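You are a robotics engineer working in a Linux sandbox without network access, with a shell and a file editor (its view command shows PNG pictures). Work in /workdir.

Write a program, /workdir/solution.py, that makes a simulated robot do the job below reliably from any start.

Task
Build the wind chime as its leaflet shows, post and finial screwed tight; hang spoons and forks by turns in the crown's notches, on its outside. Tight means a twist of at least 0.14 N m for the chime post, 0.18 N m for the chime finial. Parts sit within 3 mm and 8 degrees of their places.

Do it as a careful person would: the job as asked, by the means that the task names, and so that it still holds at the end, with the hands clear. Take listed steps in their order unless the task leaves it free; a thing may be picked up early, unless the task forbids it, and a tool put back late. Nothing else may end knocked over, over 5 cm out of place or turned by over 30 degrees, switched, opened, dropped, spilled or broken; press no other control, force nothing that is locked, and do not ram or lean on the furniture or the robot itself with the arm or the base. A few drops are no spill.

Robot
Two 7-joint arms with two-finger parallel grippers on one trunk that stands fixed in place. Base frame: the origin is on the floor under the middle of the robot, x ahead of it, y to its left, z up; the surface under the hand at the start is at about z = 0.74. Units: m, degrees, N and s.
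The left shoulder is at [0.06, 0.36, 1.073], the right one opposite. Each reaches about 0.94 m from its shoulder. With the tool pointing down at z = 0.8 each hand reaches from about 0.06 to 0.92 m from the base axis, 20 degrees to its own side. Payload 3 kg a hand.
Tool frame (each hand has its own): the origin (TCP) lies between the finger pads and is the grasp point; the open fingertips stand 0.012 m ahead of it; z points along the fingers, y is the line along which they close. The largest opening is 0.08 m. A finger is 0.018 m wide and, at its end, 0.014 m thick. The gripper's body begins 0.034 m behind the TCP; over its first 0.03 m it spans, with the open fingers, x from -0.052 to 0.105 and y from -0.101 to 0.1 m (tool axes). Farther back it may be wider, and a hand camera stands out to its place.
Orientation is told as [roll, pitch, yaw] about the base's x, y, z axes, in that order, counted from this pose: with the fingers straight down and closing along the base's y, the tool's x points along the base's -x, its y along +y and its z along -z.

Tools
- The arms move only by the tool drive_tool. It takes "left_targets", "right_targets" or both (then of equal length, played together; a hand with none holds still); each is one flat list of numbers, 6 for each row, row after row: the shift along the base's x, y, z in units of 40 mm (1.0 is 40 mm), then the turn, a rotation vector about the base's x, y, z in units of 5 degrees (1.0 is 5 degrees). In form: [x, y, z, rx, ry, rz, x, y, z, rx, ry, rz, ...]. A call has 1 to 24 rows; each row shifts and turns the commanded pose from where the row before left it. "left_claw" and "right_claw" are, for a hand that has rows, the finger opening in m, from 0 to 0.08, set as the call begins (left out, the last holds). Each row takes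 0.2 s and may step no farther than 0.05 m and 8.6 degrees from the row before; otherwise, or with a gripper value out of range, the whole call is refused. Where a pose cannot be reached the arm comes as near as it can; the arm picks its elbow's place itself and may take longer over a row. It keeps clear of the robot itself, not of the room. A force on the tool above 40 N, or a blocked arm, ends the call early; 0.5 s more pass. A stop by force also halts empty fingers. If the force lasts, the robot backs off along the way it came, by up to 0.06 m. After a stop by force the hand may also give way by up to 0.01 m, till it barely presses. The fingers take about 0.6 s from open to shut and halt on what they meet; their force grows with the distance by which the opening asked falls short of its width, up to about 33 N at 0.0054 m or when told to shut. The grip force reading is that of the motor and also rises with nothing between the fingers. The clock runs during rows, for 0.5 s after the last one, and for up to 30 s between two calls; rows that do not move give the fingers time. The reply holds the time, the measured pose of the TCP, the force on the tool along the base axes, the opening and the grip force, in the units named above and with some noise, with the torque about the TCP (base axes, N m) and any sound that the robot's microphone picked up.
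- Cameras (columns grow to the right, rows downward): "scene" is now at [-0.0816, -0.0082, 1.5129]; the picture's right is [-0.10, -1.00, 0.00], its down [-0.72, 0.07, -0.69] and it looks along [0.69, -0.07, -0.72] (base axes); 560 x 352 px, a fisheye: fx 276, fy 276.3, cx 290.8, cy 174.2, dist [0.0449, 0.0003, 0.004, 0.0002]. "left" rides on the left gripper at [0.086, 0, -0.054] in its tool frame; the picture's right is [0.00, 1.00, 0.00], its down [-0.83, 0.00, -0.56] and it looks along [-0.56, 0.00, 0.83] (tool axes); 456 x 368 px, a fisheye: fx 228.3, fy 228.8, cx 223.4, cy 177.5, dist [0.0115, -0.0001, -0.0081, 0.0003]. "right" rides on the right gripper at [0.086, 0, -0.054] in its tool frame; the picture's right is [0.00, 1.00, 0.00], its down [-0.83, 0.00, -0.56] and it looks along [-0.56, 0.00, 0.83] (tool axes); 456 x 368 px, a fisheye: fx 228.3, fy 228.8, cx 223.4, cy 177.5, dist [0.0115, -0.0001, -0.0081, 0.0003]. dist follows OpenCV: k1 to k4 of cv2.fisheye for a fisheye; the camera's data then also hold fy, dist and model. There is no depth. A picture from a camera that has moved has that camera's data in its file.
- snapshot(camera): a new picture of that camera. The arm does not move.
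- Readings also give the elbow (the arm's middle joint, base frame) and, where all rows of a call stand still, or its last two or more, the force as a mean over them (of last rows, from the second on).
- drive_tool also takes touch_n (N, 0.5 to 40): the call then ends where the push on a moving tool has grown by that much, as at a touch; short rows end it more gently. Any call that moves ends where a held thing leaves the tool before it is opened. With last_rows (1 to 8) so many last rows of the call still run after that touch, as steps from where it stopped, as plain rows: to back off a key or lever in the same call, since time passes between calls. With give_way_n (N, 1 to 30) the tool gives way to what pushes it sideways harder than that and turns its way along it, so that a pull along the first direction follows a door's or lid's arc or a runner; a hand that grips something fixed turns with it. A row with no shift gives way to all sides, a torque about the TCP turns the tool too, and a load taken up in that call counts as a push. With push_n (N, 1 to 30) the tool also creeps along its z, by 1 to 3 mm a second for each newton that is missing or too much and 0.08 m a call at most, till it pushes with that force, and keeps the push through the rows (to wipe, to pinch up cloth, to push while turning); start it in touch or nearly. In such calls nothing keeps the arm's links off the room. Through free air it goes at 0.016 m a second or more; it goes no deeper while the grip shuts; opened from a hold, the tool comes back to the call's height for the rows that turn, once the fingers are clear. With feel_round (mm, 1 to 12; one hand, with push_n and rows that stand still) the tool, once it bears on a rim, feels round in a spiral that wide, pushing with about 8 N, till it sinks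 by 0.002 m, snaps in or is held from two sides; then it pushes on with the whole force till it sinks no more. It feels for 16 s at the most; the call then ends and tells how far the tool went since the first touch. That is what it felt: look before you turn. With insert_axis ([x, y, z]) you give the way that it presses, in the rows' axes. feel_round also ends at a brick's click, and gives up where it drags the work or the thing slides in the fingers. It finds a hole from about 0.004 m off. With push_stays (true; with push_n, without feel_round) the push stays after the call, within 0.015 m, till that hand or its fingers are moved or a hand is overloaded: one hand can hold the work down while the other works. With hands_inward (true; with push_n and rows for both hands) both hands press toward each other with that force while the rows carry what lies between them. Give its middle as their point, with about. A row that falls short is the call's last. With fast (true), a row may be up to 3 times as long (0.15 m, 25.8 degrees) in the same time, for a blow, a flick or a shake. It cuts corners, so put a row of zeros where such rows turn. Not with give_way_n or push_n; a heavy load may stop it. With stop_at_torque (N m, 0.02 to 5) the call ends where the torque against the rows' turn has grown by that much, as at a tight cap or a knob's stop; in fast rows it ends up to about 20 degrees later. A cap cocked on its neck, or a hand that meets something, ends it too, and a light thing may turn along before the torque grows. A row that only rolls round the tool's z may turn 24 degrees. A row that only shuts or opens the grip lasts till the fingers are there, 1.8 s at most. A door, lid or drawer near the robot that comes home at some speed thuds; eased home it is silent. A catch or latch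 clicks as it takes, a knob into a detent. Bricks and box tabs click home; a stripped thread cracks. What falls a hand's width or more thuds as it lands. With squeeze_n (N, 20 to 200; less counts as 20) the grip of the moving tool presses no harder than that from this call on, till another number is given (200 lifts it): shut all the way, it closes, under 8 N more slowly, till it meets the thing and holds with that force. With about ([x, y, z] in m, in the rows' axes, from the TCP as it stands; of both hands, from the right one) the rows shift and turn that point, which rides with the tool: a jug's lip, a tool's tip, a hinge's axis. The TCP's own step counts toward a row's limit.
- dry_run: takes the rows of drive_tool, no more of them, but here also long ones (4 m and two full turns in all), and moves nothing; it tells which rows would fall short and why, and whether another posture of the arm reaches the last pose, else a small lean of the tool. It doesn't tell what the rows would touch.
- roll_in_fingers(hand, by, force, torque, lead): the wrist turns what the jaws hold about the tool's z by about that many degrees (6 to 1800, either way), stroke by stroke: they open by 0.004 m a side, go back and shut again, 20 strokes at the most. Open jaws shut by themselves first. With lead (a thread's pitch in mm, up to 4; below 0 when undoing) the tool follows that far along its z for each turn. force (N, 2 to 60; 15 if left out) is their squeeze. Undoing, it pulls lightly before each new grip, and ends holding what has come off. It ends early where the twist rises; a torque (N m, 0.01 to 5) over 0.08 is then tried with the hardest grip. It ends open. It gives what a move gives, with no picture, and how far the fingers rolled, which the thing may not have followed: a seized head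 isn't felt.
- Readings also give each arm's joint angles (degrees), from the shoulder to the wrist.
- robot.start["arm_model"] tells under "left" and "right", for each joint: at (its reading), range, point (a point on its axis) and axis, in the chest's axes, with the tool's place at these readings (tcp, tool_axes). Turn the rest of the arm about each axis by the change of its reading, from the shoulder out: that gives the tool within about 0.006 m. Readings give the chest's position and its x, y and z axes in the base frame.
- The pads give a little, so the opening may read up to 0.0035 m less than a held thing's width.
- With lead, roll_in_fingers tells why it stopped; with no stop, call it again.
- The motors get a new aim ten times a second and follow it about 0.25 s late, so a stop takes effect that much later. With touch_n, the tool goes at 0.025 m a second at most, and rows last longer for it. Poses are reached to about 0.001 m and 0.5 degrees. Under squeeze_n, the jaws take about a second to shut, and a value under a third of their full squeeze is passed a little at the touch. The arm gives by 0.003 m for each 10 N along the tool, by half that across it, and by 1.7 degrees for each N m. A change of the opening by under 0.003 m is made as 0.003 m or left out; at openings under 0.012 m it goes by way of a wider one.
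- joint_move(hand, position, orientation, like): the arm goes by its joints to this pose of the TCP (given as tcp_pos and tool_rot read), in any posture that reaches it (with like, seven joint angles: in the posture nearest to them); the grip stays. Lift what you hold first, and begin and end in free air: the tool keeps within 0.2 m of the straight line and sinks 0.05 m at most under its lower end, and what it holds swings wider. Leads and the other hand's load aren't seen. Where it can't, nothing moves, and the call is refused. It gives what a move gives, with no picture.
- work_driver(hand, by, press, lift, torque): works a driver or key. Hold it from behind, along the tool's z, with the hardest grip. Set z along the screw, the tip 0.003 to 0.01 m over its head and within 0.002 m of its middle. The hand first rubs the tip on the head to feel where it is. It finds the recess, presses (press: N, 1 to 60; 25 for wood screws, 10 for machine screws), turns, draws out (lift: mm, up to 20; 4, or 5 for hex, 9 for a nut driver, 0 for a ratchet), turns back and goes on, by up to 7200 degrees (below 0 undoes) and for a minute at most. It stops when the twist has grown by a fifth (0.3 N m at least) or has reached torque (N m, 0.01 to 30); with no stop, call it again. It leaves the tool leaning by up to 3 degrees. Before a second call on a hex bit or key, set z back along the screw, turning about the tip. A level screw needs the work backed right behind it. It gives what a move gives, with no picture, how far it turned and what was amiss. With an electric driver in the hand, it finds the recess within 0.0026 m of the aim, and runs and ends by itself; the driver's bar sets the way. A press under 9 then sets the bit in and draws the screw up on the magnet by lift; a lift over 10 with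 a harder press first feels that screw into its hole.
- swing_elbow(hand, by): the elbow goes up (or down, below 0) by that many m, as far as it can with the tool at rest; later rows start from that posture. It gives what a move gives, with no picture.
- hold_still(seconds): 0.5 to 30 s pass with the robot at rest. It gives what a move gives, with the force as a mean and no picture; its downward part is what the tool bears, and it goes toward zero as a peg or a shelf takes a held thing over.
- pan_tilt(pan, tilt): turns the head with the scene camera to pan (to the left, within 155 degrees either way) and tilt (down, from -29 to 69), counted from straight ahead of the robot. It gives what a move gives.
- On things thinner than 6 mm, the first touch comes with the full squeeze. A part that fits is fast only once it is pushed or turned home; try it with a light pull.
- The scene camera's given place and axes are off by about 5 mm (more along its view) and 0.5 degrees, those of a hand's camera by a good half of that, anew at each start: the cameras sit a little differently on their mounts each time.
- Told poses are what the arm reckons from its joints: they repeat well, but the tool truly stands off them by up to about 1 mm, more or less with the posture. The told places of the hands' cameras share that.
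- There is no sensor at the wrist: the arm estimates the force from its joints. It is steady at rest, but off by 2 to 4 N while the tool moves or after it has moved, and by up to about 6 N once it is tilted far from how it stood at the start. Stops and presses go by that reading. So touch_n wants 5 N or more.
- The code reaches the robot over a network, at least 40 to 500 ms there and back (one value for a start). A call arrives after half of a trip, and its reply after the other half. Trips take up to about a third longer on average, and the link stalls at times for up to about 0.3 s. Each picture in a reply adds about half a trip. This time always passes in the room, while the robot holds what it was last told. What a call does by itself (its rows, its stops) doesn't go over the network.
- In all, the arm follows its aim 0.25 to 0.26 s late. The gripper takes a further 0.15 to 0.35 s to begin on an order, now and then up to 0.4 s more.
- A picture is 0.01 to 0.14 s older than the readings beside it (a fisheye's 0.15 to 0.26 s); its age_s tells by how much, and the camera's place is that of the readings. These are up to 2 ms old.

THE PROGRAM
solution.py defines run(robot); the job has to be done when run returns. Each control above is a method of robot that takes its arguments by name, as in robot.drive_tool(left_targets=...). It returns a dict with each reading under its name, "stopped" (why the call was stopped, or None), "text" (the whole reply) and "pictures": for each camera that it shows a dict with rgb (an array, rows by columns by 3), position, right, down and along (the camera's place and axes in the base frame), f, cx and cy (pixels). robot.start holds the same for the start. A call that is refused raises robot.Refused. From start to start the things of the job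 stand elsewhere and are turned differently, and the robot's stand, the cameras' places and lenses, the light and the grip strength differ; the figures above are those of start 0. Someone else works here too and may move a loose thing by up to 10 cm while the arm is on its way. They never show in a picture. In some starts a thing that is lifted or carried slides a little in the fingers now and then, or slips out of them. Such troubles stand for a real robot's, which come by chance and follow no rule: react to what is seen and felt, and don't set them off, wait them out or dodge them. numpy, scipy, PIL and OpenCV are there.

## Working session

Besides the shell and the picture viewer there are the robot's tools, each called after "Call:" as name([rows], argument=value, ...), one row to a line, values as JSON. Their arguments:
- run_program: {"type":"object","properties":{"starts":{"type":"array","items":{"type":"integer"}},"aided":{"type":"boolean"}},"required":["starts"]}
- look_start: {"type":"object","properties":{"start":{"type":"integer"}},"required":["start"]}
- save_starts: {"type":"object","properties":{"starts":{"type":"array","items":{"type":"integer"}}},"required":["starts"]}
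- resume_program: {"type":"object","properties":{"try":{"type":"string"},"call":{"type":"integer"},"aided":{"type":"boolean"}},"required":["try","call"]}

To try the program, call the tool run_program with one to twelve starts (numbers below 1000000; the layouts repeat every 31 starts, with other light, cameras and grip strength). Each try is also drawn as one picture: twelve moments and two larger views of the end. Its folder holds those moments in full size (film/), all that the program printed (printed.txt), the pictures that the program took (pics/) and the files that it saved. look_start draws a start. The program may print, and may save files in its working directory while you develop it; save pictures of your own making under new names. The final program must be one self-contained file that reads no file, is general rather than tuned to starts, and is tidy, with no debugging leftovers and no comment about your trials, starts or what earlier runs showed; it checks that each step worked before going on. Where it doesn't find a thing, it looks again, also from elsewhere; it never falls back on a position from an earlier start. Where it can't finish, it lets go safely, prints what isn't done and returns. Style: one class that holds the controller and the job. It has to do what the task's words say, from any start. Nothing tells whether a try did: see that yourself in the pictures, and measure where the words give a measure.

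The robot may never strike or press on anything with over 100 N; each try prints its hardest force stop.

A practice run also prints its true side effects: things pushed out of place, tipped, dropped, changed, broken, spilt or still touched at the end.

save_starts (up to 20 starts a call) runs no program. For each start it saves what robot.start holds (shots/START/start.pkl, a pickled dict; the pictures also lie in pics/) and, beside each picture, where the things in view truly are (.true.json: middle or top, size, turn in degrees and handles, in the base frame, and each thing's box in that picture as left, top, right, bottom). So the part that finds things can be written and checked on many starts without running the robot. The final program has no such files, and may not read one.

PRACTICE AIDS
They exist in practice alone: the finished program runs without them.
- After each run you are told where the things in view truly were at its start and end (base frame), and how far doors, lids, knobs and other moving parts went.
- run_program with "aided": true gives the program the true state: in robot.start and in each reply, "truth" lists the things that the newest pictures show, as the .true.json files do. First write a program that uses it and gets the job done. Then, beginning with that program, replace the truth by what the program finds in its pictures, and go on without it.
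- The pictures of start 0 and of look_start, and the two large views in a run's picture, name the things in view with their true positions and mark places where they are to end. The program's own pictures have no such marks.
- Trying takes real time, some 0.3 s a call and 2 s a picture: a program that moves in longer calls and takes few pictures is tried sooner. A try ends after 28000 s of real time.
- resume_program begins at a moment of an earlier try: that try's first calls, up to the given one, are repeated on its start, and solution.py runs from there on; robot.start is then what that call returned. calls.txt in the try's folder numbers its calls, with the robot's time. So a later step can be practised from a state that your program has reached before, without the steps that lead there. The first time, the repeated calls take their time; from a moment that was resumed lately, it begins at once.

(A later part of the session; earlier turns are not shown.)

```bash
cd /workdir; sed -n 420,710p src/f_job.py
```

```text
        foot = self.things["foot"]
        attitude = self.outward("left", foot["place"]), 0
        if self.askew("left") > 35:
            self.park("left")
        self.travel("left", point_of(foot, height + 0.045), attitude, 0.045)
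        if not self.settle("left", point_of(foot, height), attitude, pace=0.005, touch_n=7):
            raise RuntimeError("something is in the way over the chime")

    def roll(self, name, degrees, **options):
        """Screws down what is between the fingers; gives the reason if that stopped early."""
        self.reading = self.robot.roll_in_fingers(hand="left", by=degrees, force=15, lead=1.25, **options)
        if "nothing" in (self.reading["stopped"] or ""):
            self.lost.append(("left", name))
            raise RuntimeError(f"the {name} is not between the fingers")
        return self.reading["stopped"] or ""

    def fit_post(self):
        """Stands the post on the stud, screws it down by its shaft and tightens it."""
        if "post" not in self.built:
            self.set_on_thread("post", STUD_TOP, 0)
        self.straddle(POST_TOP - 0.012)
        self.roll("post", 1150)
        self.shift("left", 0.05 * UP)
        self.tighten_post()

    def tighten_post(self):
        """Turns the post by its thick socket, from the side."""
        hand, lean, point = "left", -72, np.array([0, 0, 0.004])
        if self.askew(hand) > 35:
            self.park(hand)
        socket = point_of(self.things["foot"], 0.053)
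        boxes, points = hand_boxes(0.04), self.obstacles(["foot", "post"])

        def room(first):
            return min(self.room(hand, boxes, socket + out * (heading(yaw) + 0.3 * UP), stance(yaw, lean), points)
                       for yaw in (first, first - 20, first - 40) for out in (0, 0.03, 0.07))

        first = max(self.outward(hand, socket) - np.arange(105, 170, 8), key=lambda yaw: min(room(yaw), 0.015))
        last = first - 40
        self.hover(hand, socket + 0.11 * heading(first) + 0.3 * UP, (first, 0), 0.04)
        self.move(hand, socket + 0.09 * heading(first) + 0.15 * UP, (first, lean))
        self.move(hand, socket + 0.06 * heading(first) + 0.02 * UP, (first, lean))
        if not self.chime_in_place(self.look(hand)):
            self.lost.append((hand, "post"))
            raise RuntimeError("the chime is not where it was")
        twists = []
        while len(twists) < 2 or (len(twists) < 4 and max(twists) < 0.16):
            if not self.settle(hand, socket, (first, lean), point, pace=0.005, touch_n=9):
                raise RuntimeError("something is in the way of the post's socket")
            self.fingers(hand, 0)
            if abs(self.width(hand) - 0.0245) > 0.003:
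                raise RuntimeError("the fingers miss the post's socket")
            self.move(hand, socket, (last, lean), point, spin=2)
            loaded = self.twist(hand)
            self.fingers(hand, 0.04)
            twists.append(loaded - self.twist(hand))
            print("twist", twists[-1])  # DEV
        self.move(hand, socket + 0.07 * heading(last) + 0.03 * UP, (last, lean))
        view = self.look(hand)
        self.move(hand, socket + 0.1 * heading(last) + 0.2 * UP, (last, lean))
        self.move(hand, socket + 0.11 * heading(first) + 0.3 * UP, (first, 0))
        if not self.chime_in_place(view):
            self.lost.append((hand, "post"))
            raise RuntimeError("the chime is not where it was")
        if self.post_gap(view) > 0.0015:
            raise RuntimeError("the post does not go down its thread")

    def post_gap(self, view):
        """Sees how far the post stands above its seat."""
        seat = point_of(relocate([view], self.things["foot"], 2, 0.1), SEATS["post"] * MM)
        fits = [refit([view], new_thing("post", seat + gap * MM * UP), 0.7, 1, reaches=(2, 1.5, 1.5)) for gap in (0, 2, 4)]
        print("  post", [(round((t["place"][2] - seat[2]) * 1000, 1), round(t["support"], 2)) for t in fits])  # DEV
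        return max(fits, key=lambda post: post["support"])["place"][2] - seat[2]

    def fit_finial(self):
        """Sets the finial on the post and screws it tight."""
        seat = SEATS["finial"] * MM
        if "finial" not in self.built:
            self.set_on_thread("finial", POST_TOP, 0.012)
        self.straddle(seat + 0.018)
        for _ in range(3):
            if self.roll("finial", 1080):
                break
        self.shift("left", 0.05 * UP)
        if self.finial_gap() > 0.0035:
            raise RuntimeError("the finial does not go down its thread")
        self.straddle(seat + 0.012)
        if not any("rose" in self.roll("finial", 180, torque=0.2) for _ in range(3)):
            raise RuntimeError("the finial does not get tight")
        self.shift("left", 0.05 * UP)
        self.park("left")

    def finial_gap(self):
        """Sees how far the finial stands above its seat."""
        seat = point_of(self.things["foot"], STACK["finial"] * MM)
        window = colour_window(self.look("left"), "brass", seat + 0.016 * UP)
        fits = [(overlap([window], new_thing("finial", seat + gap * UP)), gap) for gap in np.arange(-3, 13) * MM]
        print("  gap", max(fits))  # DEV
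        return max(fits)[1]

    # ------------------------------------------------------------ hanging the cutlery

    def count_notches(self):
        """Sees how the crown is turned, and gives the spoons every other notch and the forks those between."""
        if not self.find_on_post("right", "crown") or "crown" not in self.built:
            raise RuntimeError("the crown is not to be seen")
        first = self.outward("right", self.things["foot"]["place"]) - 112.5
        first += wrap(bearing(self.things["crown"]["axes"][:, 0]) - first, 45)
        self.notches = {name: first + 45 * k for name, k in zip(SLOTS, (1, 3, 5, 7, 0, 2, 4, 6))}

    def hung_at(self, name):
        """A spoon or fork as it hangs in its notch."""
        crown, yaw = self.things["crown"], self.notches[name]
        drift = wrap(bearing(crown["axes"][:, 0]) - yaw, 45)
        self.notches = {other: notch + drift for other, notch in self.notches.items()}
        return new_thing(name.split()[0], crown["place"] - 0.0745 * heading(yaw + drift) + 0.035 * UP, yaw + drift)

    def unhook(self, name):
        """Takes a spoon or fork off its rail, or off the crown."""
        def plan(thing):
            options = [(bearing(thing["axes"][:, 0]) + wound, lean) for wound in (0, 360) for lean in (0, 4, 8, 12, 18, 24)]
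            return self.best_grip("right", [grasp_point(thing)], hand_boxes(opening_for(thing)), options, [name])

        self.grasp("right", name, plan)
        self.racked.discard(name)
        self.shift("right", 0.016 * UP, pace=0.004)
        self.shift("right", -0.018 * heading(self.attitude("right")[0]), pace=0.005)
        self.shift("right", 0.04 * UP, pace=0.02)

    def facing(self, piece):
        """The yaw at which the right hand faces a hanging spoon or fork."""
        yaw, now = bearing(piece["axes"][:, 0]), self.attitude("right")[0]
        middle = now if abs(wrap(yaw - now)) < 20 else self.outward("right", piece["place"]) + 45
        return middle + wrap(yaw - middle)

    def face_hook(self, goal, out, rise, aside=0.0):
        """The pose of the right hand that holds its spoon or fork out from and above a goal."""
        held = self.held["right"]
        attitude = self.facing(goal), held["lean"]
        return goal["place"] - stance(*attitude) @ held["place"] + goal["axes"] @ (-out, aside, rise), attitude

    def sight_notch(self, name):
        """Looks twice at the crown on the way to a notch; gives the spoon or fork as it is to hang there."""
        hand, views = "right", []
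        inward = np.sign(wrap(self.notches[name] - self.outward(hand, self.things["foot"]["place"])))
        for go, offsets in ((self.hover, (0.028, 0.025, 0.03 * inward)), (self.move, (0.021, 0.021))):
            go(hand, *self.face_hook(self.hung_at(name), *offsets))
            views.append(self.look(hand))
            crown = dict(self.things["crown"], behind=[self.things["bead 2"], self.things["dome"]])
            crown = relocate(views, crown, 2.5, 1, 0.3, 4, 7, spins=(0, -9, 9, -18, 18))
            print("  crown", crown["place"], round(bearing(crown["axes"][:, 0]), 1), round(crown["support"], 2))  # DEV
            if crown["support"] < 0.34:
                self.lost.append((hand, "crown"))
                raise RuntimeError("the crown is not where it was")
            self.things["crown"] = dict(crown, place=at_height(crown["place"], self.things["crown"]["place"][2]))
        return self.hung_at(name)

    def hook_on(self, goal):
        """Lowers the held spoon or fork till its hook is down over an edge, and lets go."""
        hand = "right"
        self.check_held(hand)
        attitude, hook = self.face_hook(goal, 0, 0)[1], point_of(self.held[hand], -0.03)
        for way in LATTICE[:7]:
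            self.settle(hand, point_of(goal, -0.03) + 0.019 * UP + 0.002 * goal["axes"] @ way, attitude, hook, pace=0.005)
            self.shift(hand, -0.02 * UP, pace=0.002, touch_n=5)
            print("  hook", (self.in_hand(hand)["place"] - goal["place"]) @ goal["axes"] * 1000)  # DEV
            short = self.in_hand(hand)["place"][2] - goal["place"][2]
            if short < 0.0021:
                self.release(hand)
                self.shift(hand, 0.03 * UP - 0.01 * heading(attitude[0]))
                return
            self.shift(hand, (0.019 - short) * UP)
        raise RuntimeError(f"the {self.held[hand]['name']} does not hook on")

    def seen_hanging(self, name, goal):
        """Tells whether the right hand sees a spoon or fork hang about as in a goal, and notes its place."""
        view = self.look("right")
        piece = max((relocate([view], dict(goal, place=goal["place"] + rise * UP), 2.5, 1.5, 3, 3, 7) for rise in (0, 0.005)),
                    key=lambda thing: thing["support"])
        ray, facing = piece["place"] - view["eye"], goal["axes"][:, 0]
        piece["place"] = piece["place"] + ray * ((goal["place"] - piece["place"]) @ facing) / (ray @ facing)
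        print("  hung", (piece["place"] - goal["place"]) @ goal["axes"] * 1000, piece["axes"][:, 2], round(piece["support"], 2))  # DEV
        if piece["support"] > 0.42:
            self.things[name] = piece
        return piece["support"] > 0.42

    def hang(self, name):
        """Hooks a spoon or fork into its notch."""
        if "right" not in self.held:
            self.unhook(name)
        goal = self.sight_notch(name)
        self.hook_on(goal)
        if not self.seen_hanging(name, goal):
            self.lost.append(("right", name))
            raise RuntimeError(f"the {name} does not hang on the crown")
        if self.things[name]["place"][2] > goal["place"][2] + 0.0045:
            raise RuntimeError(f"the {name} is not down in its notch")
        self.built.append(name)

    def find_hanging(self, name):
        """Tells whether a spoon or fork that has left the fingers hangs on the crown or on its rail."""
        for goal in (self.hung_at(name), in_rack(self.things["rack"], name)):
            yaw = self.facing(goal)
            self.hover("right", goal["place"] + 0.035 * UP - 0.015 * heading(yaw), (yaw, 0), 0.05)
            if self.seen_hanging(name, goal):
                return True
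        return False

    # ------------------------------------------------------------ the whole job

    def find_lost(self):
        """Looks for what has left the fingers or was not in its place."""
        while self.lost:
            hand, name = self.lost[-1]
            near = name in self.built or apart(self.things[name]["place"], self.things["foot"]["place"]) < 0.02
            if not (self.find_hanging(name) if name in SLOTS else name in SEATS and near and self.find_on_post(hand, name)):
                self.search(hand, name)
            self.lost.pop()

    def back_off(self, hand):
        """Takes a hand a little away from whatever it is near."""
        if hand in self.held and self.held[hand]["kind"] == "foot":
            self.lost.append((hand, self.release(hand)))
        if hand in self.held:
            self.shift(hand, 0.03 * UP, pace=0.005, touch_n=10)
        elif self.room(hand, hand_boxes(0.08), *self.pose(hand), self.obstacles()) < 0.02:
            self.fingers(hand, min(max(self.width(hand), 0.04), 0.08))
            self.shift(hand, -0.05 * self.pose(hand)[1][:, 2], pace=0.005, touch_n=10, squeeze_n=200)

    def recover(self):
        """After a mishap: takes the hands clear, sets down a part that is still held, and looks for what is lost."""
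        for hand in SIDE:
            with contextlib.suppress(RuntimeError):
                self.back_off(hand)
        if "left" in self.held and self.held["left"]["kind"] not in ("post", "tube"):
            with contextlib.suppress(RuntimeError):
                self.put_down(self.things["foot"]["place"])
        for hand in SIDE:
            self.park(hand)
        self.find_lost()

    def leave_off(self):
        """Puts down or hangs back what the hands still hold, and takes them clear."""
        self.lost.clear()
        self.recover()
        if "left" in self.held:
            self.put_down(self.things["foot"]["place"])
        if "right" in self.held:
            goal = in_rack(self.things["rack"], self.held["right"]["name"])
            self.hover("right", *self.face_hook(goal, 0.018, 0.021))
            self.hook_on(goal)
        for hand in SIDE:
            self.park(hand)

    def attempt(self, step, *arguments):
        """Tries a step up to seven times; tells whether it worked."""
        for again in range(7):
            try:
                if again:
                    self.recover()
                step(*arguments)
                return True
            except (RuntimeError, ValueError, LookupError, self.robot.Refused) as trouble:
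                print("Trouble:", trouble)
                if not isinstance(trouble, RuntimeError): print(__import__("traceback").format_exc())  # DEV
        return False

    def run(self):
        steps = [("find the parts", self.survey), ("place the foot", self.place_foot),
                 ("screw on the post", self.fit_post),
                 *((f"put on the {name}", self.stack_part, name) for name in list(STACK)[:-1]),
                 ("screw on the finial", self.fit_finial),
                 ("find the notches", self.count_notches), *((f"hang {name}", self.hang, name) for name in SLOTS),
                 ("take the hand clear", self.park, "right")]
        while steps and self.attempt(*steps[0][1:]):
            steps.pop(0)
        if steps:
            self.attempt(self.leave_off)
            print("Not done:", ", ".join(step[0] for step in steps))


def run(robot):
    WindChime(robot).run()
```

```bash
cd /workdir; cat src/c_shapes.py src/d_room.py; cat dev/t73.py
```

```text
# ---------------------------------------------------------------- the parts, in mm

def lathe(*profile, bore=False):
    """A turned body from its radii and heights, bottom to top."""
    top = profile[-1][1]
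    end = [(4, top), (4, top - 1)] if bore else [(0, top)]
    return np.array([(0, profile[0][1]), *profile, *end], float) * MM


def slab(corners, origin, first, second, thickness):
    """The edges of a flat polygon of some thickness: two ends and two face normals each."""
    first, second = np.array(first, float), np.array(second, float)
    face = np.cross(first, second)
    points = origin + np.array(corners, float) @ [first, second]
    sides = unit(np.cross(np.roll(points, -1, 0) - points, face))
    half, wires = face * thickness / 2, []
    for i, (a, b) in enumerate(zip(points, np.roll(points, -1, 0))):
        wires += [((a + s * half) * MM, (b + s * half) * MM, s * face, sides[i]) for s in (-1, 1)]
        if thickness > 5:
            wires.append(((a - half) * MM, (a + half) * MM, sides[i - 1], sides[i]))
    return np.array(wires)


def block(middle, size):
    x, y = size[0] / 2, size[1] / 2
    return slab([(-x, -y), (x, -y), (x, y), (-x, y)], np.array(middle), (1, 0, 0), (0, 1, 0), size[2])


def mirrored(half):
    return list(half) + [(-y, z) for y, z in reversed(half)]


def crown_rim():
    """Eight notched sides; the x axis goes through a notch."""
    side = mirrored([(29, 0.5), (29, 13.7), (8.5, 13.7), (6, 8.2)])
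    wires = np.vstack([slab(side, 70 * heading(a), heading(a + 90), UP, 2.5) for a in range(0, 360, 45)])
    return wires[np.abs(wires[:, 0, 2] - wires[:, 1, 2]) < 0.01]


def cutlery(lower):
    """A hanging spoon or fork from the top of its handle down; its hook points along x."""
    handle = [(2.4, -84), (2.8, -58), (4.2, -40), (6.5, -22), (7.4, -14), (7, -4), (4.5, 0)]
    wires = slab(mirrored(lower + handle), np.zeros(3), (0, 1, 0), UP, 2.3)
    wires[:, :2, 0] += np.interp(wires[:, :2, 2], [-0.084, -0.058], [0.008, 0])
    return wires


def rack():
    parts = [block((0, 0, 5), (150, 258, 10))]
    for x in (-40, 40):
        parts.append(slab(mirrored([(119, 120), (119, 132.5)]), np.array([x, 0, 0]), (0, 1, 0), UP, 2.5))
        parts += [block((x, y, 73), (16, 10, 126)) for y in (-124, 124)]
    return np.vstack(parts)


BALL = [(8, 0), (10.2, 2.5), (11.3, 5), (12, 10), (11.3, 15), (10.2, 17.3), (8, 19.6)]
SHAPES = {
    "foot": dict(profile=lathe((68, 0), (68, 5.5), (65, 8.5), (12, 22), (4, 22), (4, 34)), colour="iron",
                 rings=[(8, (10, 62, 1), (74, 86, -1))]),
    "post": dict(profile=lathe((12.2, 0), (12.2, 28.5), (7.7, 35), (7.7, 50), (3.7, 50), (3.7, 233)), colour="brass",
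                 rings=[(z, (0, 3.5, 1), (16, 24, -1)) for z in (20, 45, 90, 140, 190)], half=(0.1165, 0.004)),
    "disc": dict(profile=lathe((41.6, 0), (41.6, 3), (11.8, 3), (11.8, 15.8), bore=True), colour="copper",
                 rings=[(5, (0, 38, 1), (47, 58, -1))]),
    "tube": dict(profile=lathe((7.8, 0), (7.8, 70), bore=True), colour="copper",
                 rings=[(z, (0, 5, 1), (16, 24, -1)) for z in (12, 35, 60)], half=(0.035, 0.008)),
    "bead": dict(profile=lathe(*BALL, bore=True), colour="teal", rings=[(10, (0, 9, 1), (18, 26, -0.7))]),
    "crown": dict(profile=lathe((11.8, 0), (11.8, 18), bore=True), wires=crown_rim(), colour="copper",
                  rings=[(9, (67, 77, 1), (0, 10, 0.4), (84, 95, -1), (30, 58, -0.4))]),
    "dome": dict(profile=lathe((29.5, 0), (29.5, 1.2), (26.5, 7.5), (19.6, 12.8), (9.8, 15.5), (9.8, 26), bore=True),
                 colour="silver", rings=[(12, (0, 24, 1), (36, 46, -1))]),
    "finial": dict(profile=lathe((8.6, 0), (8.6, 3), (13, 4.6), (13, 14.6), (5, 17.5), (7.3, 24.5), (1.2, 33)),
                   colour="brass", rings=[(10, (0, 11, 1), (24, 32, -1))]),
    "peg": dict(profile=lathe((3.5, 0), (3.5, 16))),
    "board": dict(wires=block((0, 0, 4), (300, 250, 8)), colour="wood", half=(0.15, 0.125)),
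    "rack": dict(wires=rack(), colour="wood", half=(0.075, 0.129)),
    "spoon": dict(wires=cutlery([(4, -136), (10, -129), (13.5, -114), (10.5, -99), (3, -92)]), colour="silver",
                  half=(0.068, 0.005)),
    "fork": dict(wires=cutlery([(9.5, -136), (10.5, -116), (9.5, -100), (3, -91)]), colour="brass", half=(0.068, 0.005)),
}

# Height of the grasp point over a thing's base, and the thing's width there.
GRIPS = {"foot": (37.5, 8), "post": (210, 7.8), "disc": (20.5, 24), "tube": (63, 16), "bead": (13.5, 23.5),
         "crown": (20, 23), "dome": (29, 20), "finial": (11, 26), "spoon": (-6, 14), "fork": (-6, 14)}
# Tilts at which a part may come to rest after a fall.
TILTS = {"disc": [22], "dome": [25], "crown": [9], "bead": [60, 90], "finial": [38, 90, 118]}
# What goes on the post, with the height of its base over the foot's.
STACK = {"disc": 72, "tube": 88, "bead 1": 158, "crown": 178, "bead 2": 196, "dome": 216, "finial": 242}
SEATS = {"post": 22, **STACK}
STUD_TOP, POST_TOP = 0.034, 0.255
# How far the post's ledge lies under its tip, and the finial's knurl over its base.
LEDGE, KNURL = 0.0115, 0.01
# Places round a guess, a step apart, the nearest first.
LATTICE = sorted((a * heading(0) + b * heading(60) for a in range(-3, 4) for b in range(-3, 4) if abs(a + b) < 4),
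                 key=lambda place: (round(place @ place), -place[0]))
# The tops of the handles in the rack's axes.
SLOTS = {f"{kind} {k + 1}": MM * np.array([x, y - 54 * k, 158])
         for kind, x, y in (("spoon", -44.5, 94.5), ("fork", 35.5, 67.5)) for k in range(4)}


# ---------------------------------------------------------------- things and the room round them

def new_thing(kind, place, yaw=0.0):
    return dict(kind=kind, shape=SHAPES[kind], place=np.array(place, float), axes=turn(UP, yaw), support=0.0)


def refit(views, thing, shift, rise, tilt=0.0, spin=0.0, reaches=(4, 3, 2, 2, 1.5, 1.5)):
    """A copy of the thing fitted to the views, given how far off it may be (mm and degrees)."""
    thing = dict(thing, slack=slack_of(shift, rise, tilt, spin))
    fit(views, [thing], reaches)
    return thing


def best_fit(views, trials, last=(3, 2, 2)):
    """Fits several guesses at a thing, the better ones more closely, and gives the best."""
    for reaches, count in (((4, 3), 10), (last, 1)):
        for trial in trials:
            fit(views, [trial], reaches)
        trials = sorted(trials, key=lambda other: other["doubt"] - other["support"])[:count]
    return trials[0]


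def relocate(views, thing, step, rise, tilt=0.0, spin=0.0, count=19, lifts=(0,), spins=(0,)):
    """Like refit, but from places some mm apart round about, since an outline may catch on the wrong edges."""
    return best_fit(views, [dict(thing, place=thing["place"] + MM * (step * way + lift * UP),
                                 axes=turn(UP, degrees) @ thing["axes"], slack=slack_of(step, rise, tilt, spin),
                                 doubt=0.02 * np.linalg.norm(way) + 0.002 * abs(degrees))
                            for way in LATTICE[:count] for lift in lifts for degrees in spins])


def resting_pose(views, thing, floor):
    """A copy of a small or flat part fitted to close views, of all the ways in which it may rest on a floor."""
    if thing["kind"] == "finial":
        return dict(finial_pose(views, thing, floor, True), views=views, floor=floor)
    upright = tipped(thing, 0, 0, floor)
    others = [tipped(thing, *way, floor) for way in itertools.product(range(0, 360, 30), TILTS[thing["kind"]])]
    trials = [dict(guess, place=guess["place"] + MM * (3 * way + 1.5 * UP), slack=slack_of(3, 1.5, *looseness(guess)), doubt=0)
              for guess in others for way in LATTICE[:7]]
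    return max(relocate(views, upright, 2, 1.5, *looseness(upright), lifts=(0, 2.5)), best_fit(views, trials),
               key=lambda other: other["support"] + 0.03 * stands(other))


def tint(view, thing):
    """How much of a turned body's place in a view has its colour."""
    points = surface(thing)
    points = points[~hidden_by(dict(thing, shape=dict(profile=thing["shape"]["profile"])), points, view["eye"])]
    inward = np.cross(np.cross(points - thing["place"], thing["axes"][:, 2]), thing["axes"][:, 2])
    total, seen = colour_plan([view], thing["shape"]["colour"], (points + 0.002 * unit(inward))[None])
    return total.sum() / (seen.sum() + 1)


def held_pose(view, thing):
    """A copy of a thing between the fingers fitted to their camera's view; it may have slid down and pivoted."""
    tcp, closing, trials = view["tcp"], view["tool"][:, 1], []
    ahead, play = np.cross(closing, UP), 0 if thing["kind"] == "finial" else 2
    for slide, pivot in itertools.product(range(-2, 11, 2), np.unique(play * np.arange(-9, 10))):
        swing = turn(closing, pivot)
        place = tcp + swing @ (thing["place"] - tcp) - slide * MM * UP
        shifts = [np.r_[MM * way, 0, 0, 0] for way in (1.5 * UP, 0.2 * closing, 0.2 * ahead)]
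        turns = [np.radians(np.r_[np.cross(axis, place - tcp), axis])
                 for axis in (play * closing, 0.6 * ahead, looseness(thing)[1] * UP)]
        trials.append(dict(thing, place=place, axes=swing @ thing["axes"], slack=np.transpose(shifts + turns),
                           doubt=0.004 * abs(slide) + 0.004 * abs(pivot)))
    return best_fit([view], trials, (3, 2, 1.5, 1.5))


def carried(held, tcp, tool):
    """A thing that is known in the tool frame, in the base frame."""
    return dict(held, place=tcp + tool @ held["place"], axes=tool @ held["axes"])


def point_of(thing, height):
    return thing["place"] + height * thing["axes"][:, 2]


def grasp_point(thing):
    return point_of(thing, GRIPS[thing["kind"]][0] * MM)


def opening_for(thing):
    return GRIPS[thing["kind"]][1] * MM + 0.016


def stands(thing):
    return thing["axes"][2, 2] > 0.975


def radius_of(thing):
    return np.linalg.norm((surface(thing) - thing["place"]) @ thing["axes"][:, :2], axis=1).max()


def middle_of(thing):
    return point_of(thing, thing["shape"]["profile"][:, 1].max() / 2)


def tipped(thing, toward, degrees, floor):
    """An upright part tipped toward a heading about its middle, and resting on a floor."""
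    other = dict(thing, axes=turn(heading(toward + 90), degrees) @ turn(UP, bearing(thing["axes"][:, 0])))
    other["place"] = other["place"] + middle_of(thing) - middle_of(other)
    return dict(other, place=other["place"] + (floor - surface(other)[:, 2].min()) * UP)


def surface(thing):
    """Points all over a thing."""
    shape = thing["shape"]
    if "surface" not in shape:
        points = [along_wires(shape["wires"], 0.008)[0]] if "wires" in shape else []
        profile = shape.get("profile", [])
        for a, b in zip(profile[1:], profile[2:]):
            for r, z in np.linspace(a, b, int(np.linalg.norm(b - a) / 0.006) + 1, endpoint=False):
                angle = np.linspace(0, 2 * np.pi, int(r / MM) + 4, endpoint=False)
                points.append(np.stack([r * np.cos(angle), r * np.sin(angle), np.full_like(angle, z)], 1))
        shape["surface"] = np.vstack(points)
    return thing["place"] + shape["surface"] @ thing["axes"].T


def hand_boxes(width):
    """The spans along the tool's axes of boxes round one half of a hand and its wrist."""
    w = width / 2 / MM
    return MM * np.array([
        [(-9, 9), (w, w + 14), (5, 12)], [(-9, 9), (w, w + 24), (-5, 5)],
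        [(-11, 11), (w, w + 30), (-12, -5)], [(-11, 11), (w, w + 36), (-34, -12)],
        [(-24, 24), (0, 101), (-50, -34)], [(-32, 32), (0, 101), (-110, -50)],
        [(-52, -24), (0, 18), (-85, -41)], [(24, 96), (0, 20), (-85, -47)], [(96, 115), (0, 20), (-90, -60)],
        [(-55, 55), (0, 55), (-200, -110)], [(-90, 90), (0, 90), (-330, -200)]])


def forearm(shoulder, tcp, tool):
    """The wrist's middle and the forearm's direction, with the elbow over the arm."""
    span = tcp - 0.207 * tool[:, 2] - shoulder
    span -= 0.088 * unit(span - (span @ tool[:, 2]) * tool[:, 2])
    length = np.linalg.norm(span)
    slope = 12 + np.degrees(np.arccos(min((length ** 2 + 0.393 ** 2 - 0.327 ** 2) / (2 * 0.393 * length), 1)))
    return shoulder + span, turn(heading(bearing(span) + 90), slope) @ span / length


def forearm_balls(shoulder, tcp, tool):
    """The middles of balls that fill the forearm, which bulges to one side of the wrist."""
    wrist, along = forearm(shoulder, tcp, tool)
    back_and_aside = [(0, 0), (0, 40), (0, 75), (60, 65), (120, 50), (180, 30), (240, 0)]
    return wrist - MM * np.dot(back_and_aside, [along, unit(np.cross(along, tool[:, 2]))])


def gap(boxes, tcp, tool, points):
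    """The distance from a hand's boxes to the nearest point."""
    local = (points - tcp) @ tool
    local[:, 1] = np.abs(local[:, 1])
    local = local[((local > boxes[..., 0].min(0) - 0.03) & (local < boxes[..., 1].max(0) + 0.03)).all(1)]
    beyond = np.maximum(np.maximum(boxes[..., 0] - local[:, None], local[:, None] - boxes[..., 1]), 0)
    return float(np.sqrt((beyond ** 2).sum(-1).min(initial=0.03 ** 2)))


def corners(boxes, tcp, tool):
    local = np.array([boxes[:, [0, 1, 2], [x, 1, z]] * (1, y, 1) for x in (0, 1) for y in (-1, 1) for z in (0, 1)])
    return tcp + local.reshape(-1, 3) @ tool.T


def in_rack(rack, name):
    """A spoon or fork as it hangs on its rail."""
    return dict(new_thing(name.split()[0], rack["place"] + rack["axes"] @ SLOTS[name]), axes=rack["axes"])


def inside(plate, points):
    """How far points lie within the outline of the board or the rack."""
    local = (points - plate["place"]) @ plate["axes"]
    return (plate["shape"]["half"] - np.abs(local[..., :2])).min(-1)


def looseness(thing):
    """How many degrees a loose thing's tilt and heading may be off from what was last seen."""
    if not stands(thing):
        return 4, 4
    return {"disc": (4, 0), "dome": (2, 0), "crown": (1, 6), "board": (0, 3), "rack": (0, 3),
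            "post": (0.5, 0), "spoon": (2, 2), "fork": (2, 2)}.get(thing["kind"], (0, 0))


def upright_guesses(kind, place):
    return [new_thing(kind, place, yaw) for yaw in range(0, 45 if kind == "crown" else 1, 9)]
from r import *
import time
E=pickle.load(open('/workdir/tmp/drops2.pkl','rb'))
def toppled(kind, middle, toward, tilt, flip):
    axes = turn(UP, toward) @ turn([0, 1, 0], tilt) @ turn(UP, flip)
    piece = dict(new_thing(kind, middle + 0.068 * axes[:, 2]), axes=axes)
    return dict(piece, place=piece["place"] + (middle[2] - surface(piece)[:, 2].min()) * UP)
def leaning(kind, rack):
    for (x, side), tilt, flip in itertools.product(((-40, 1), (-40, -1), (40, 1)), (9, 15, 21, 27), (0, 180)):
        piece = toppled(kind, 0.01 * UP, 90 - 90 * side, tilt, flip)
        points = surface(piece)
        front = (side * points[(points[:, 2] > 0.118) & (points[:, 2] < 0.134), 0]).max()
        for y in range(-110, 111, 5):
            place = piece["place"] + (x * MM - side * (front + 0.0012), y * MM, 0)
            yield dict(piece, place=rack["place"] + rack["axes"] @ place, axes=rack["axes"] @ piece["axes"])
def lying(views, kind, low, high, floor):
    for place, yaw, score in oblong_candidates(views, SHAPES[kind], low, high, 4):
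        for toward, flip, tilt, along, aside in itertools.product((yaw, yaw + 180), (0, 180), (84, 91), (-16, -8, 0, 8, 16), (-3, 0, 3)):
            yield toppled(kind, at_height(place + MM * turn(UP, yaw) @ (along, aside, 0), floor(place)), toward, tilt, flip)
def shade(views, piece):
    line = piece["place"] + np.array([(np.interp(z, [-0.084, -0.058], [0.008, 0]), 0, z) for z in np.linspace(-0.125, -0.005, 16)]) @ piece["axes"].T
    total, seen = colour_plan(views, piece["shape"]["colour"], line + np.outer([0, -0.018, 0.018], piece["axes"][:, 1])[:, None])
    share = total.sum(1) / (seen.sum(1) + 8)
    return share[0] - share[1:].mean()
mid=lambda p:point_of(p,-.068)+.004*p['axes'][:,0]
if __name__=='__main__':
  ims=[]
  for i,e in enumerate(E):
    if i in (7,16,18,23,28,29,8,17): continue
    t0=time.process_time(); kind=e['name'].split()[0]; V=[mk(r) for r in e['near'][:3]]; rack=e['near'][0]['things']['rack']
    floor=lambda p:TABLE+.01*(inside(rack,p)>0)
    G=list(leaning(kind,rack))+list(lying(V,kind,e['c'][:2]-.15,e['c'][:2]+.15,floor))
    for g in G: g.update(slack=slack_of(3,2,4,4),doubt=0)
    for g in G: fit(V,[g],(4,3))
    G=sorted(G,key=lambda g:-g['support'])[:60]
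    for g in G: fit(V,[g],(4,3,2,2)); g['c']=shade(V,g)
    G.sort(key=lambda g:-g['support']-.3*g['c']); b=G[0]
    o=next((g for g in G if g['axes'][:,0]@b['axes'][:,0]<0 or np.linalg.norm(g['place']-b['place'])>.012),b)
    print(i,e['name'],((mid(b)-e['c'])*1000).round(0),'tilt',round(np.degrees(np.arccos(b['axes'][2,2]))),e['t'].get('tilt'),'hook',b['axes'][2,0].round(1),'s %.2f c %.2f | other %.2f %.2f d%.0f'%(b['support'],b['c'],o['support'],o['c'],np.linalg.norm(o['place']-b['place'])*1000),'%.0fs'%(time.process_time()-t0),flush=True)
    ims.append(overlay(V[2],[b],size=200))
  save(ims,6)
```

```bash
cd /workdir; cat src/a_head.py | sed -n 1,53p; cat dev/debug.py dev/inject.py dev/x3.py dev/t71.py dev/r.py; grep -n "^def " src/b_see.py
```

```text
"""Builds the wind chime of the leaflet and hangs its spoons and forks."""
import contextlib
import itertools

import cv2
import numpy as np
from scipy import linalg, ndimage, spatial
from scipy.spatial.transform import Rotation

MM = 0.001
TABLE = 0.74
GRID = 0.004
UP = np.array([0.0, 0.0, 1.0])
FINGERS_DOWN = np.diag([-1.0, 1.0, -1.0])


# ---------------------------------------------------------------- geometry

def unit(v):
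    return v / (np.linalg.norm(v, axis=-1, keepdims=True) + 1e-12)


def turn(axis, degrees):
    return cv2.Rodrigues(np.asarray(axis, float) * np.radians(degrees))[0]


def rotation_vector(matrix):
    return Rotation.from_matrix(matrix).as_rotvec(degrees=True)


def heading(degrees):
    return np.array([np.cos(np.radians(degrees)), np.sin(np.radians(degrees)), 0.0])


def bearing(v):
    return np.degrees(np.arctan2(v[1], v[0]))


def wrap(degrees, period=360):
    return (degrees + period / 2) % period - period / 2


def at_height(point, z):
    return np.array([point[0], point[1], z])


def apart(a, b):
    return float(np.hypot(a[0] - b[0], a[1] - b[1]))


def stance(yaw=0.0, lean=0.0):
    """Tool axes with the camera looking toward `yaw` and the fingers leaning that way."""
    return turn(UP, yaw) @ turn([0, 1, 0], -lean) @ FINGERS_DOWN


# ======== development wrapper
import pickle as _pk, time as _tm, traceback as _tb
np.set_printoptions(precision=4, suppress=True, linewidth=200)
_LOG = dict(views=[], n=0, depth=0, stage='')
def _fmt(a):
    if isinstance(a, np.ndarray): return str(a.round(4).tolist())
    if isinstance(a, (tuple, list)): return '(' + ','.join(_fmt(x) for x in a[:6]) + ')'
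    if isinstance(a, (float, np.floating)): return '%.4g' % a
    if callable(a) or isinstance(a, dict): return '.'
    return str(a)
class _Robot:
    def __init__(s, r): s._r = r; s.start = r.start; s.Refused = r.Refused
    def __getattr__(s, n):
        def f(**k):
            r = getattr(s._r, n)(**k); _LOG['n'] += 1
            h = k.get('hand') or ('left' if 'left_targets' in k else 'right' if 'right_targets' in k else None)
            if 'truth' in r and n == 'snapshot': _LOG['truth'] = r['truth']
            if n != 'snapshot':
                extra = [l for l in r['text'].split('\n') if not l.startswith(('t:', 'left_', 'right_', 'chest', 'head', 'left joints', 'right joints'))]
                if h: print('      .%d %s %s t%.0f' % (_LOG['n'], n[:5], h[0], r['t']), r[h + '_tcp_pos'], r[h + '_tool_rot'], 'F', r[h + '_wrist_force'], 'Tz', r[h + '_ft_torque'][2], 'w', r[h + '_width'], r[h + '_grip_force'], 'q', *[round(x) for x in r[h + '_joint angles']])
                for l in extra: print('    >>', _LOG['n'], l[:260])
            return r
        return f
def _wrap(name):
    old = getattr(WindChime, name)
    def f(self, *a, **k):
        print(' ' * _LOG['depth'] + '#%d' % _LOG['n'], name, *[_fmt(x) for x in a if not (isinstance(x, list) and x and isinstance(x[0], dict))])
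        _LOG['depth'] += 1; was = _LOG['stage']; _LOG['stage'] = was + '/' + name + ''.join(' ' + x for x in a if isinstance(x, str))
        if _LOG['depth'] == 1: _pk.dump({k: ({n: {a: b for a, b in t.items() if a != 'views'} for n, t in v.items()} if k in ('things', 'held') else v) for k, v in self.__dict__.items() if k not in ('robot', 'reading', 'views')}, open('state_%d.pkl' % _LOG['n'], 'wb'))
        try: return old(self, *a, **k)
        finally: _LOG['depth'] -= 1; _LOG['stage'] = was
    setattr(WindChime, name, f)
_QUIET = 'run guesses face_hook bends_back off_wall twist find_wall chime_in_place askew grounded aside_grip free_ground follow part_grip ceiling first_notch route pose outward attitude width drive shift move settle fingers rest reaches floor obstacles boxes room best_grip note let_go hung_at build_in spot_margins all_round travel hover look in_hand note_held holds upright identify overview attempt steps'.split()
for _n in [n for n in vars(WindChime) if not n.startswith('_') and n not in _QUIET]: _wrap(_n)
_look = WindChime.look
def _look2(self, hand):
    v = _look(self, hand)
    strip = lambda t: {k: x for k, x in t.items() if k in ('kind', 'place', 'axes', 'name')}
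    _LOG['views'].append(dict(n=_LOG['n'], stage=_LOG['stage'], hand=hand, pic=_LOG['pic'], tcp=v['tcp'], tool=v['tool'], width=v['width'], mount=list(self.mount[hand]), cloth=v['cloth'],
        things={n: strip(t) for n, t in self.things.items()}, held={h: strip(t) for h, t in self.held.items()}, truth=_LOG.pop('truth', None)))
    print('      view', len(_LOG['views']) - 1)
    return v
WindChime.look = _look2
_mv = make_view
def make_view(picture, *a):
    _LOG['pic'] = picture
    return _mv(picture, *a)
def run(robot):
    import contextlib, io
    r = _Robot(robot)
    if 'left' not in r.start.get('pictures', {}) or 'right' not in r.start['pictures'] or 'arm_model' not in r.start:
        r.start = dict(r.start, pictures={h: robot.snapshot(camera=h)['pictures'][h] for h in SIDE}, arm_model=_pk.load(open('/workdir/shots/0/start.pkl', 'rb'))['arm_model'])
    c = WindChime(r); t0 = _tm.process_time(); o = io.StringIO(); end = ''
    with contextlib.redirect_stdout(o):
        try: _script(c)
        except Exception: end = _tb.format_exc(); print(end)
    open('log.txt', 'w').write(o.getvalue())
    print(*[l for l in o.getvalue().split('\n') if l.startswith(('Not done', 'Trouble'))], end[-160:], 'END cpu %.0f' % (_tm.process_time() - t0), sep='\n')
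    for k in range(0, len(_LOG['views']), 50): _pk.dump(_LOG['views'][k:k + 50], open('views%02d.pkl' % (k // 50), 'wb'))
def _restore(c, run, n):
    c.__dict__.update(_pk.load(open('/workdir/runs/%s/state_%d.pkl' % (run, n), 'rb')))
    for t in list(c.things.values()) + list(c.held.values()): t['shape'] = SHAPES[t['kind']]
    L = sum((_pk.load(open(f, 'rb')) for f in sorted(__import__('glob').glob('/workdir/runs/%s/views*.pkl' % run))), [])
    c.views = {h: [_mv(r['pic'], r['tcp'], r['tool'], r['width'], c.mount[h], c.cloth[h]) for r in L if r['stage'] == '/survey' and r['hand'] == h] for h in SIDE}
    c.doubtful.add('finial')
def _script(c): c.run()

# ======== practice only: let go of what is held somewhere on its way, to try the recovery
_DROP = dict(plan={}, rng=np.random.default_rng(int(abs(_tm.time() * 1000)) % 100000), left=None, name=None)
_drive = WindChime.drive
def _drive2(self, hand, rows, width=None, **options):
    held = self.held.get(hand)
    if held is None or held.get('name') is None:
        return _drive(self, hand, rows, width, **options)
    if _DROP['name'] != held['name'] or _DROP['left'] is None:
        _DROP['name'] = held['name']
        _DROP['left'] = _DROP['plan'].pop(held['name'], 1e9)
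    steps = np.cumsum(np.linalg.norm(np.array(rows)[:, :3], axis=1))
    if steps[-1] < _DROP['left'] or 'touch_n' in options:
        _DROP['left'] -= steps[-1]
        return _drive(self, hand, rows, width, **options)
    k = int(np.searchsorted(steps, _DROP['left']))
    _DROP['left'] = None
    _drive(self, hand, list(rows[:k + 1]), width)
    print('INJECT', held['name'], self.pose(hand)[0])
    self.reading = self.robot.drive_tool(**{hand + '_targets': [0] * 18, hand + '_claw': min(self.width(hand) + 0.012, 0.08)})
    return _drive(self, hand, [[0] * 6] * 2)
WindChime.drive = _drive2
exec(open('/workdir/dev/inject.py').read())
def _script(c):
    steps = [c.survey, c.place_foot, c.fit_post] + [lambda n=n: c.stack_part(n) for n in list(STACK)[:-1]] + [c.count_notches]
    for s in steps:
        if not c.attempt(s): return
    rng = _DROP['rng']; odd = int(rng.integers(2))
    for k, name in enumerate(SLOTS):
        if (k + odd) % 2:
            c.attempt(c.hang, name); continue
        _DROP['plan'][name] = rng.uniform(0.03, 0.5)
        try:
            c.hang(name); _DROP['plan'].clear(); _DROP['left'] = None; continue
        except RuntimeError as e: print('Trouble:', e)
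        c.lost.clear(); c.things.pop(name, None); c.held.clear()
        try:
            _LOG['stage'] = '/over ' + name
            c.overview('right')
            T = {}
            for r in _LOG['views'][-3:]:
                for t in r['truth'] or []:
                    if name.split()[0] in t['name']: T[tuple(np.round(t['centre'], 2))] = np.array(t['centre'])
            low = [m for m in T.values() if m[2] < 0.825 and not any(np.linalg.norm(m - o) < 0.01 for o in _LOG.setdefault('seen', []))]
            print('LYING', name, low)
            for m in low:
                _LOG['seen'].append(m); _LOG['stage'] = '/near ' + name
                for wound in (-80, 0, 80, 160):
                    c.hover('right', m + 0.09 * UP, (c.outward('right', m) + wound, 0), 0.08)
                    c.look('right')
            _LOG['stage'] = ''
            c.park('right')
        except RuntimeError as e: print('Trouble:', e)
from r import *
D=pickle.load(open('/workdir/tmp/drops.pkl','rb')); E=[]
for s,name,g in D:
    over=[r for r in g if r['stage'].startswith('/over')][:3]; near=[r for r in g if r['stage'].startswith('/near')]
    seen=[e['c'] for e in E if e['s']==s]
    for k in range(0,len(near)-3,4):
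        four=near[k:k+4]; T=[t for r in four for t in r['truth'] if 'spoon' in t['name'] or 'fork' in t['name']]
        T=[t for t in T if 0.7<t['centre'][2]<0.825 and name.split()[0] in t['name'] and not any(np.linalg.norm(np.subtract(t['centre'],o))<.01 for o in seen)]
        if not T: continue
        t=min(T,key=lambda t:sum(apart(t['centre'],r['tcp']) for r in four)); seen.append(t['centre'])
        E.append(dict(s=s,name=name,over=over,near=four,c=np.array(t['centre']),t=t))
pickle.dump(E,open('/workdir/tmp/drops2.pkl','wb'))
ims=[]
for i,e in enumerate(E):
    print(i,e['s'],e['name'],e['c'],e['t']['yaw'],e['t'].get('tilt'),[round(r['tcp'][2],2) for r in e['near']])
    v=mk(e['near'][1]); im=overlay(v,[new_thing('bead',e['c'])],size=230,dots=False,box=(e['c'],min(150,228*.09/np.linalg.norm(v['eye']-e['c']))))
    cv2.putText(im,str(i),(3,16),0,.6,(0,0,255),2); ims.append(im)
save(ims,6)
from v import *
def views(run):
    L=sum((pickle.load(open(f,'rb')) for f in sorted(glob.glob(f'/workdir/runs/{run}/views*.pkl'))),[])
    for r in L:
        for t in list(r['things'].values())+list(r['held'].values()): t['shape']=SHAPES[t['kind']]
    return L
def mk(r,mount=None):
    v=make_view(r['pic'],r['tcp'],r['tool'],r['width'],mount or r['mount'],r['cloth']); v['raw']=r['pic']['rgb']; return v
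def tru(r,n): return [t for t in r['truth'] or [] if n in t['name']]
def raw(r,k=1): return cv2.resize(np.ascontiguousarray(r['pic']['rgb'][::-1,::-1,::-1]),None,fx=k,fy=k)
5:def make_view(picture, tcp, tool, width, mount, cloth=None):
13:def mount_view(view, mount):
19:def project(view, points):
28:def sample(image, pixels):
35:def in_sight(view, points):
55:def lathe_outline(profile, eye, step):
84:def behind_lathe(profile, points, eye):
94:def hidden_by(thing, points, eye):
103:def along_wires(wires, step):
112:def outline(view, thing):
133:def edge_strength(view, pixels, normals, offsets):
142:def edge_pull(view, thing, reach):
158:def slack_of(shift, rise, tilt=0.0, spin=0.0):
163:def fit(views, things, reaches, mount=None):
197:def colour_map(view, colour):
215:def cloth_colour(view):
223:def ground_grid(low, high, step):
228:def colour_plan(views, colour, points):
235:def peaks(score, size, count):
240:def round_candidates(views, shape, low, high, count):
256:def oblong_candidates(views, shape, low, high, count):
279:def colour_window(view, colour, middle):
290:def rings_of(thing):
297:def overlap(windows, thing):
311:def rested(thing, pose, floor):
318:def finial_pose(views, thing, floor, anew):
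```

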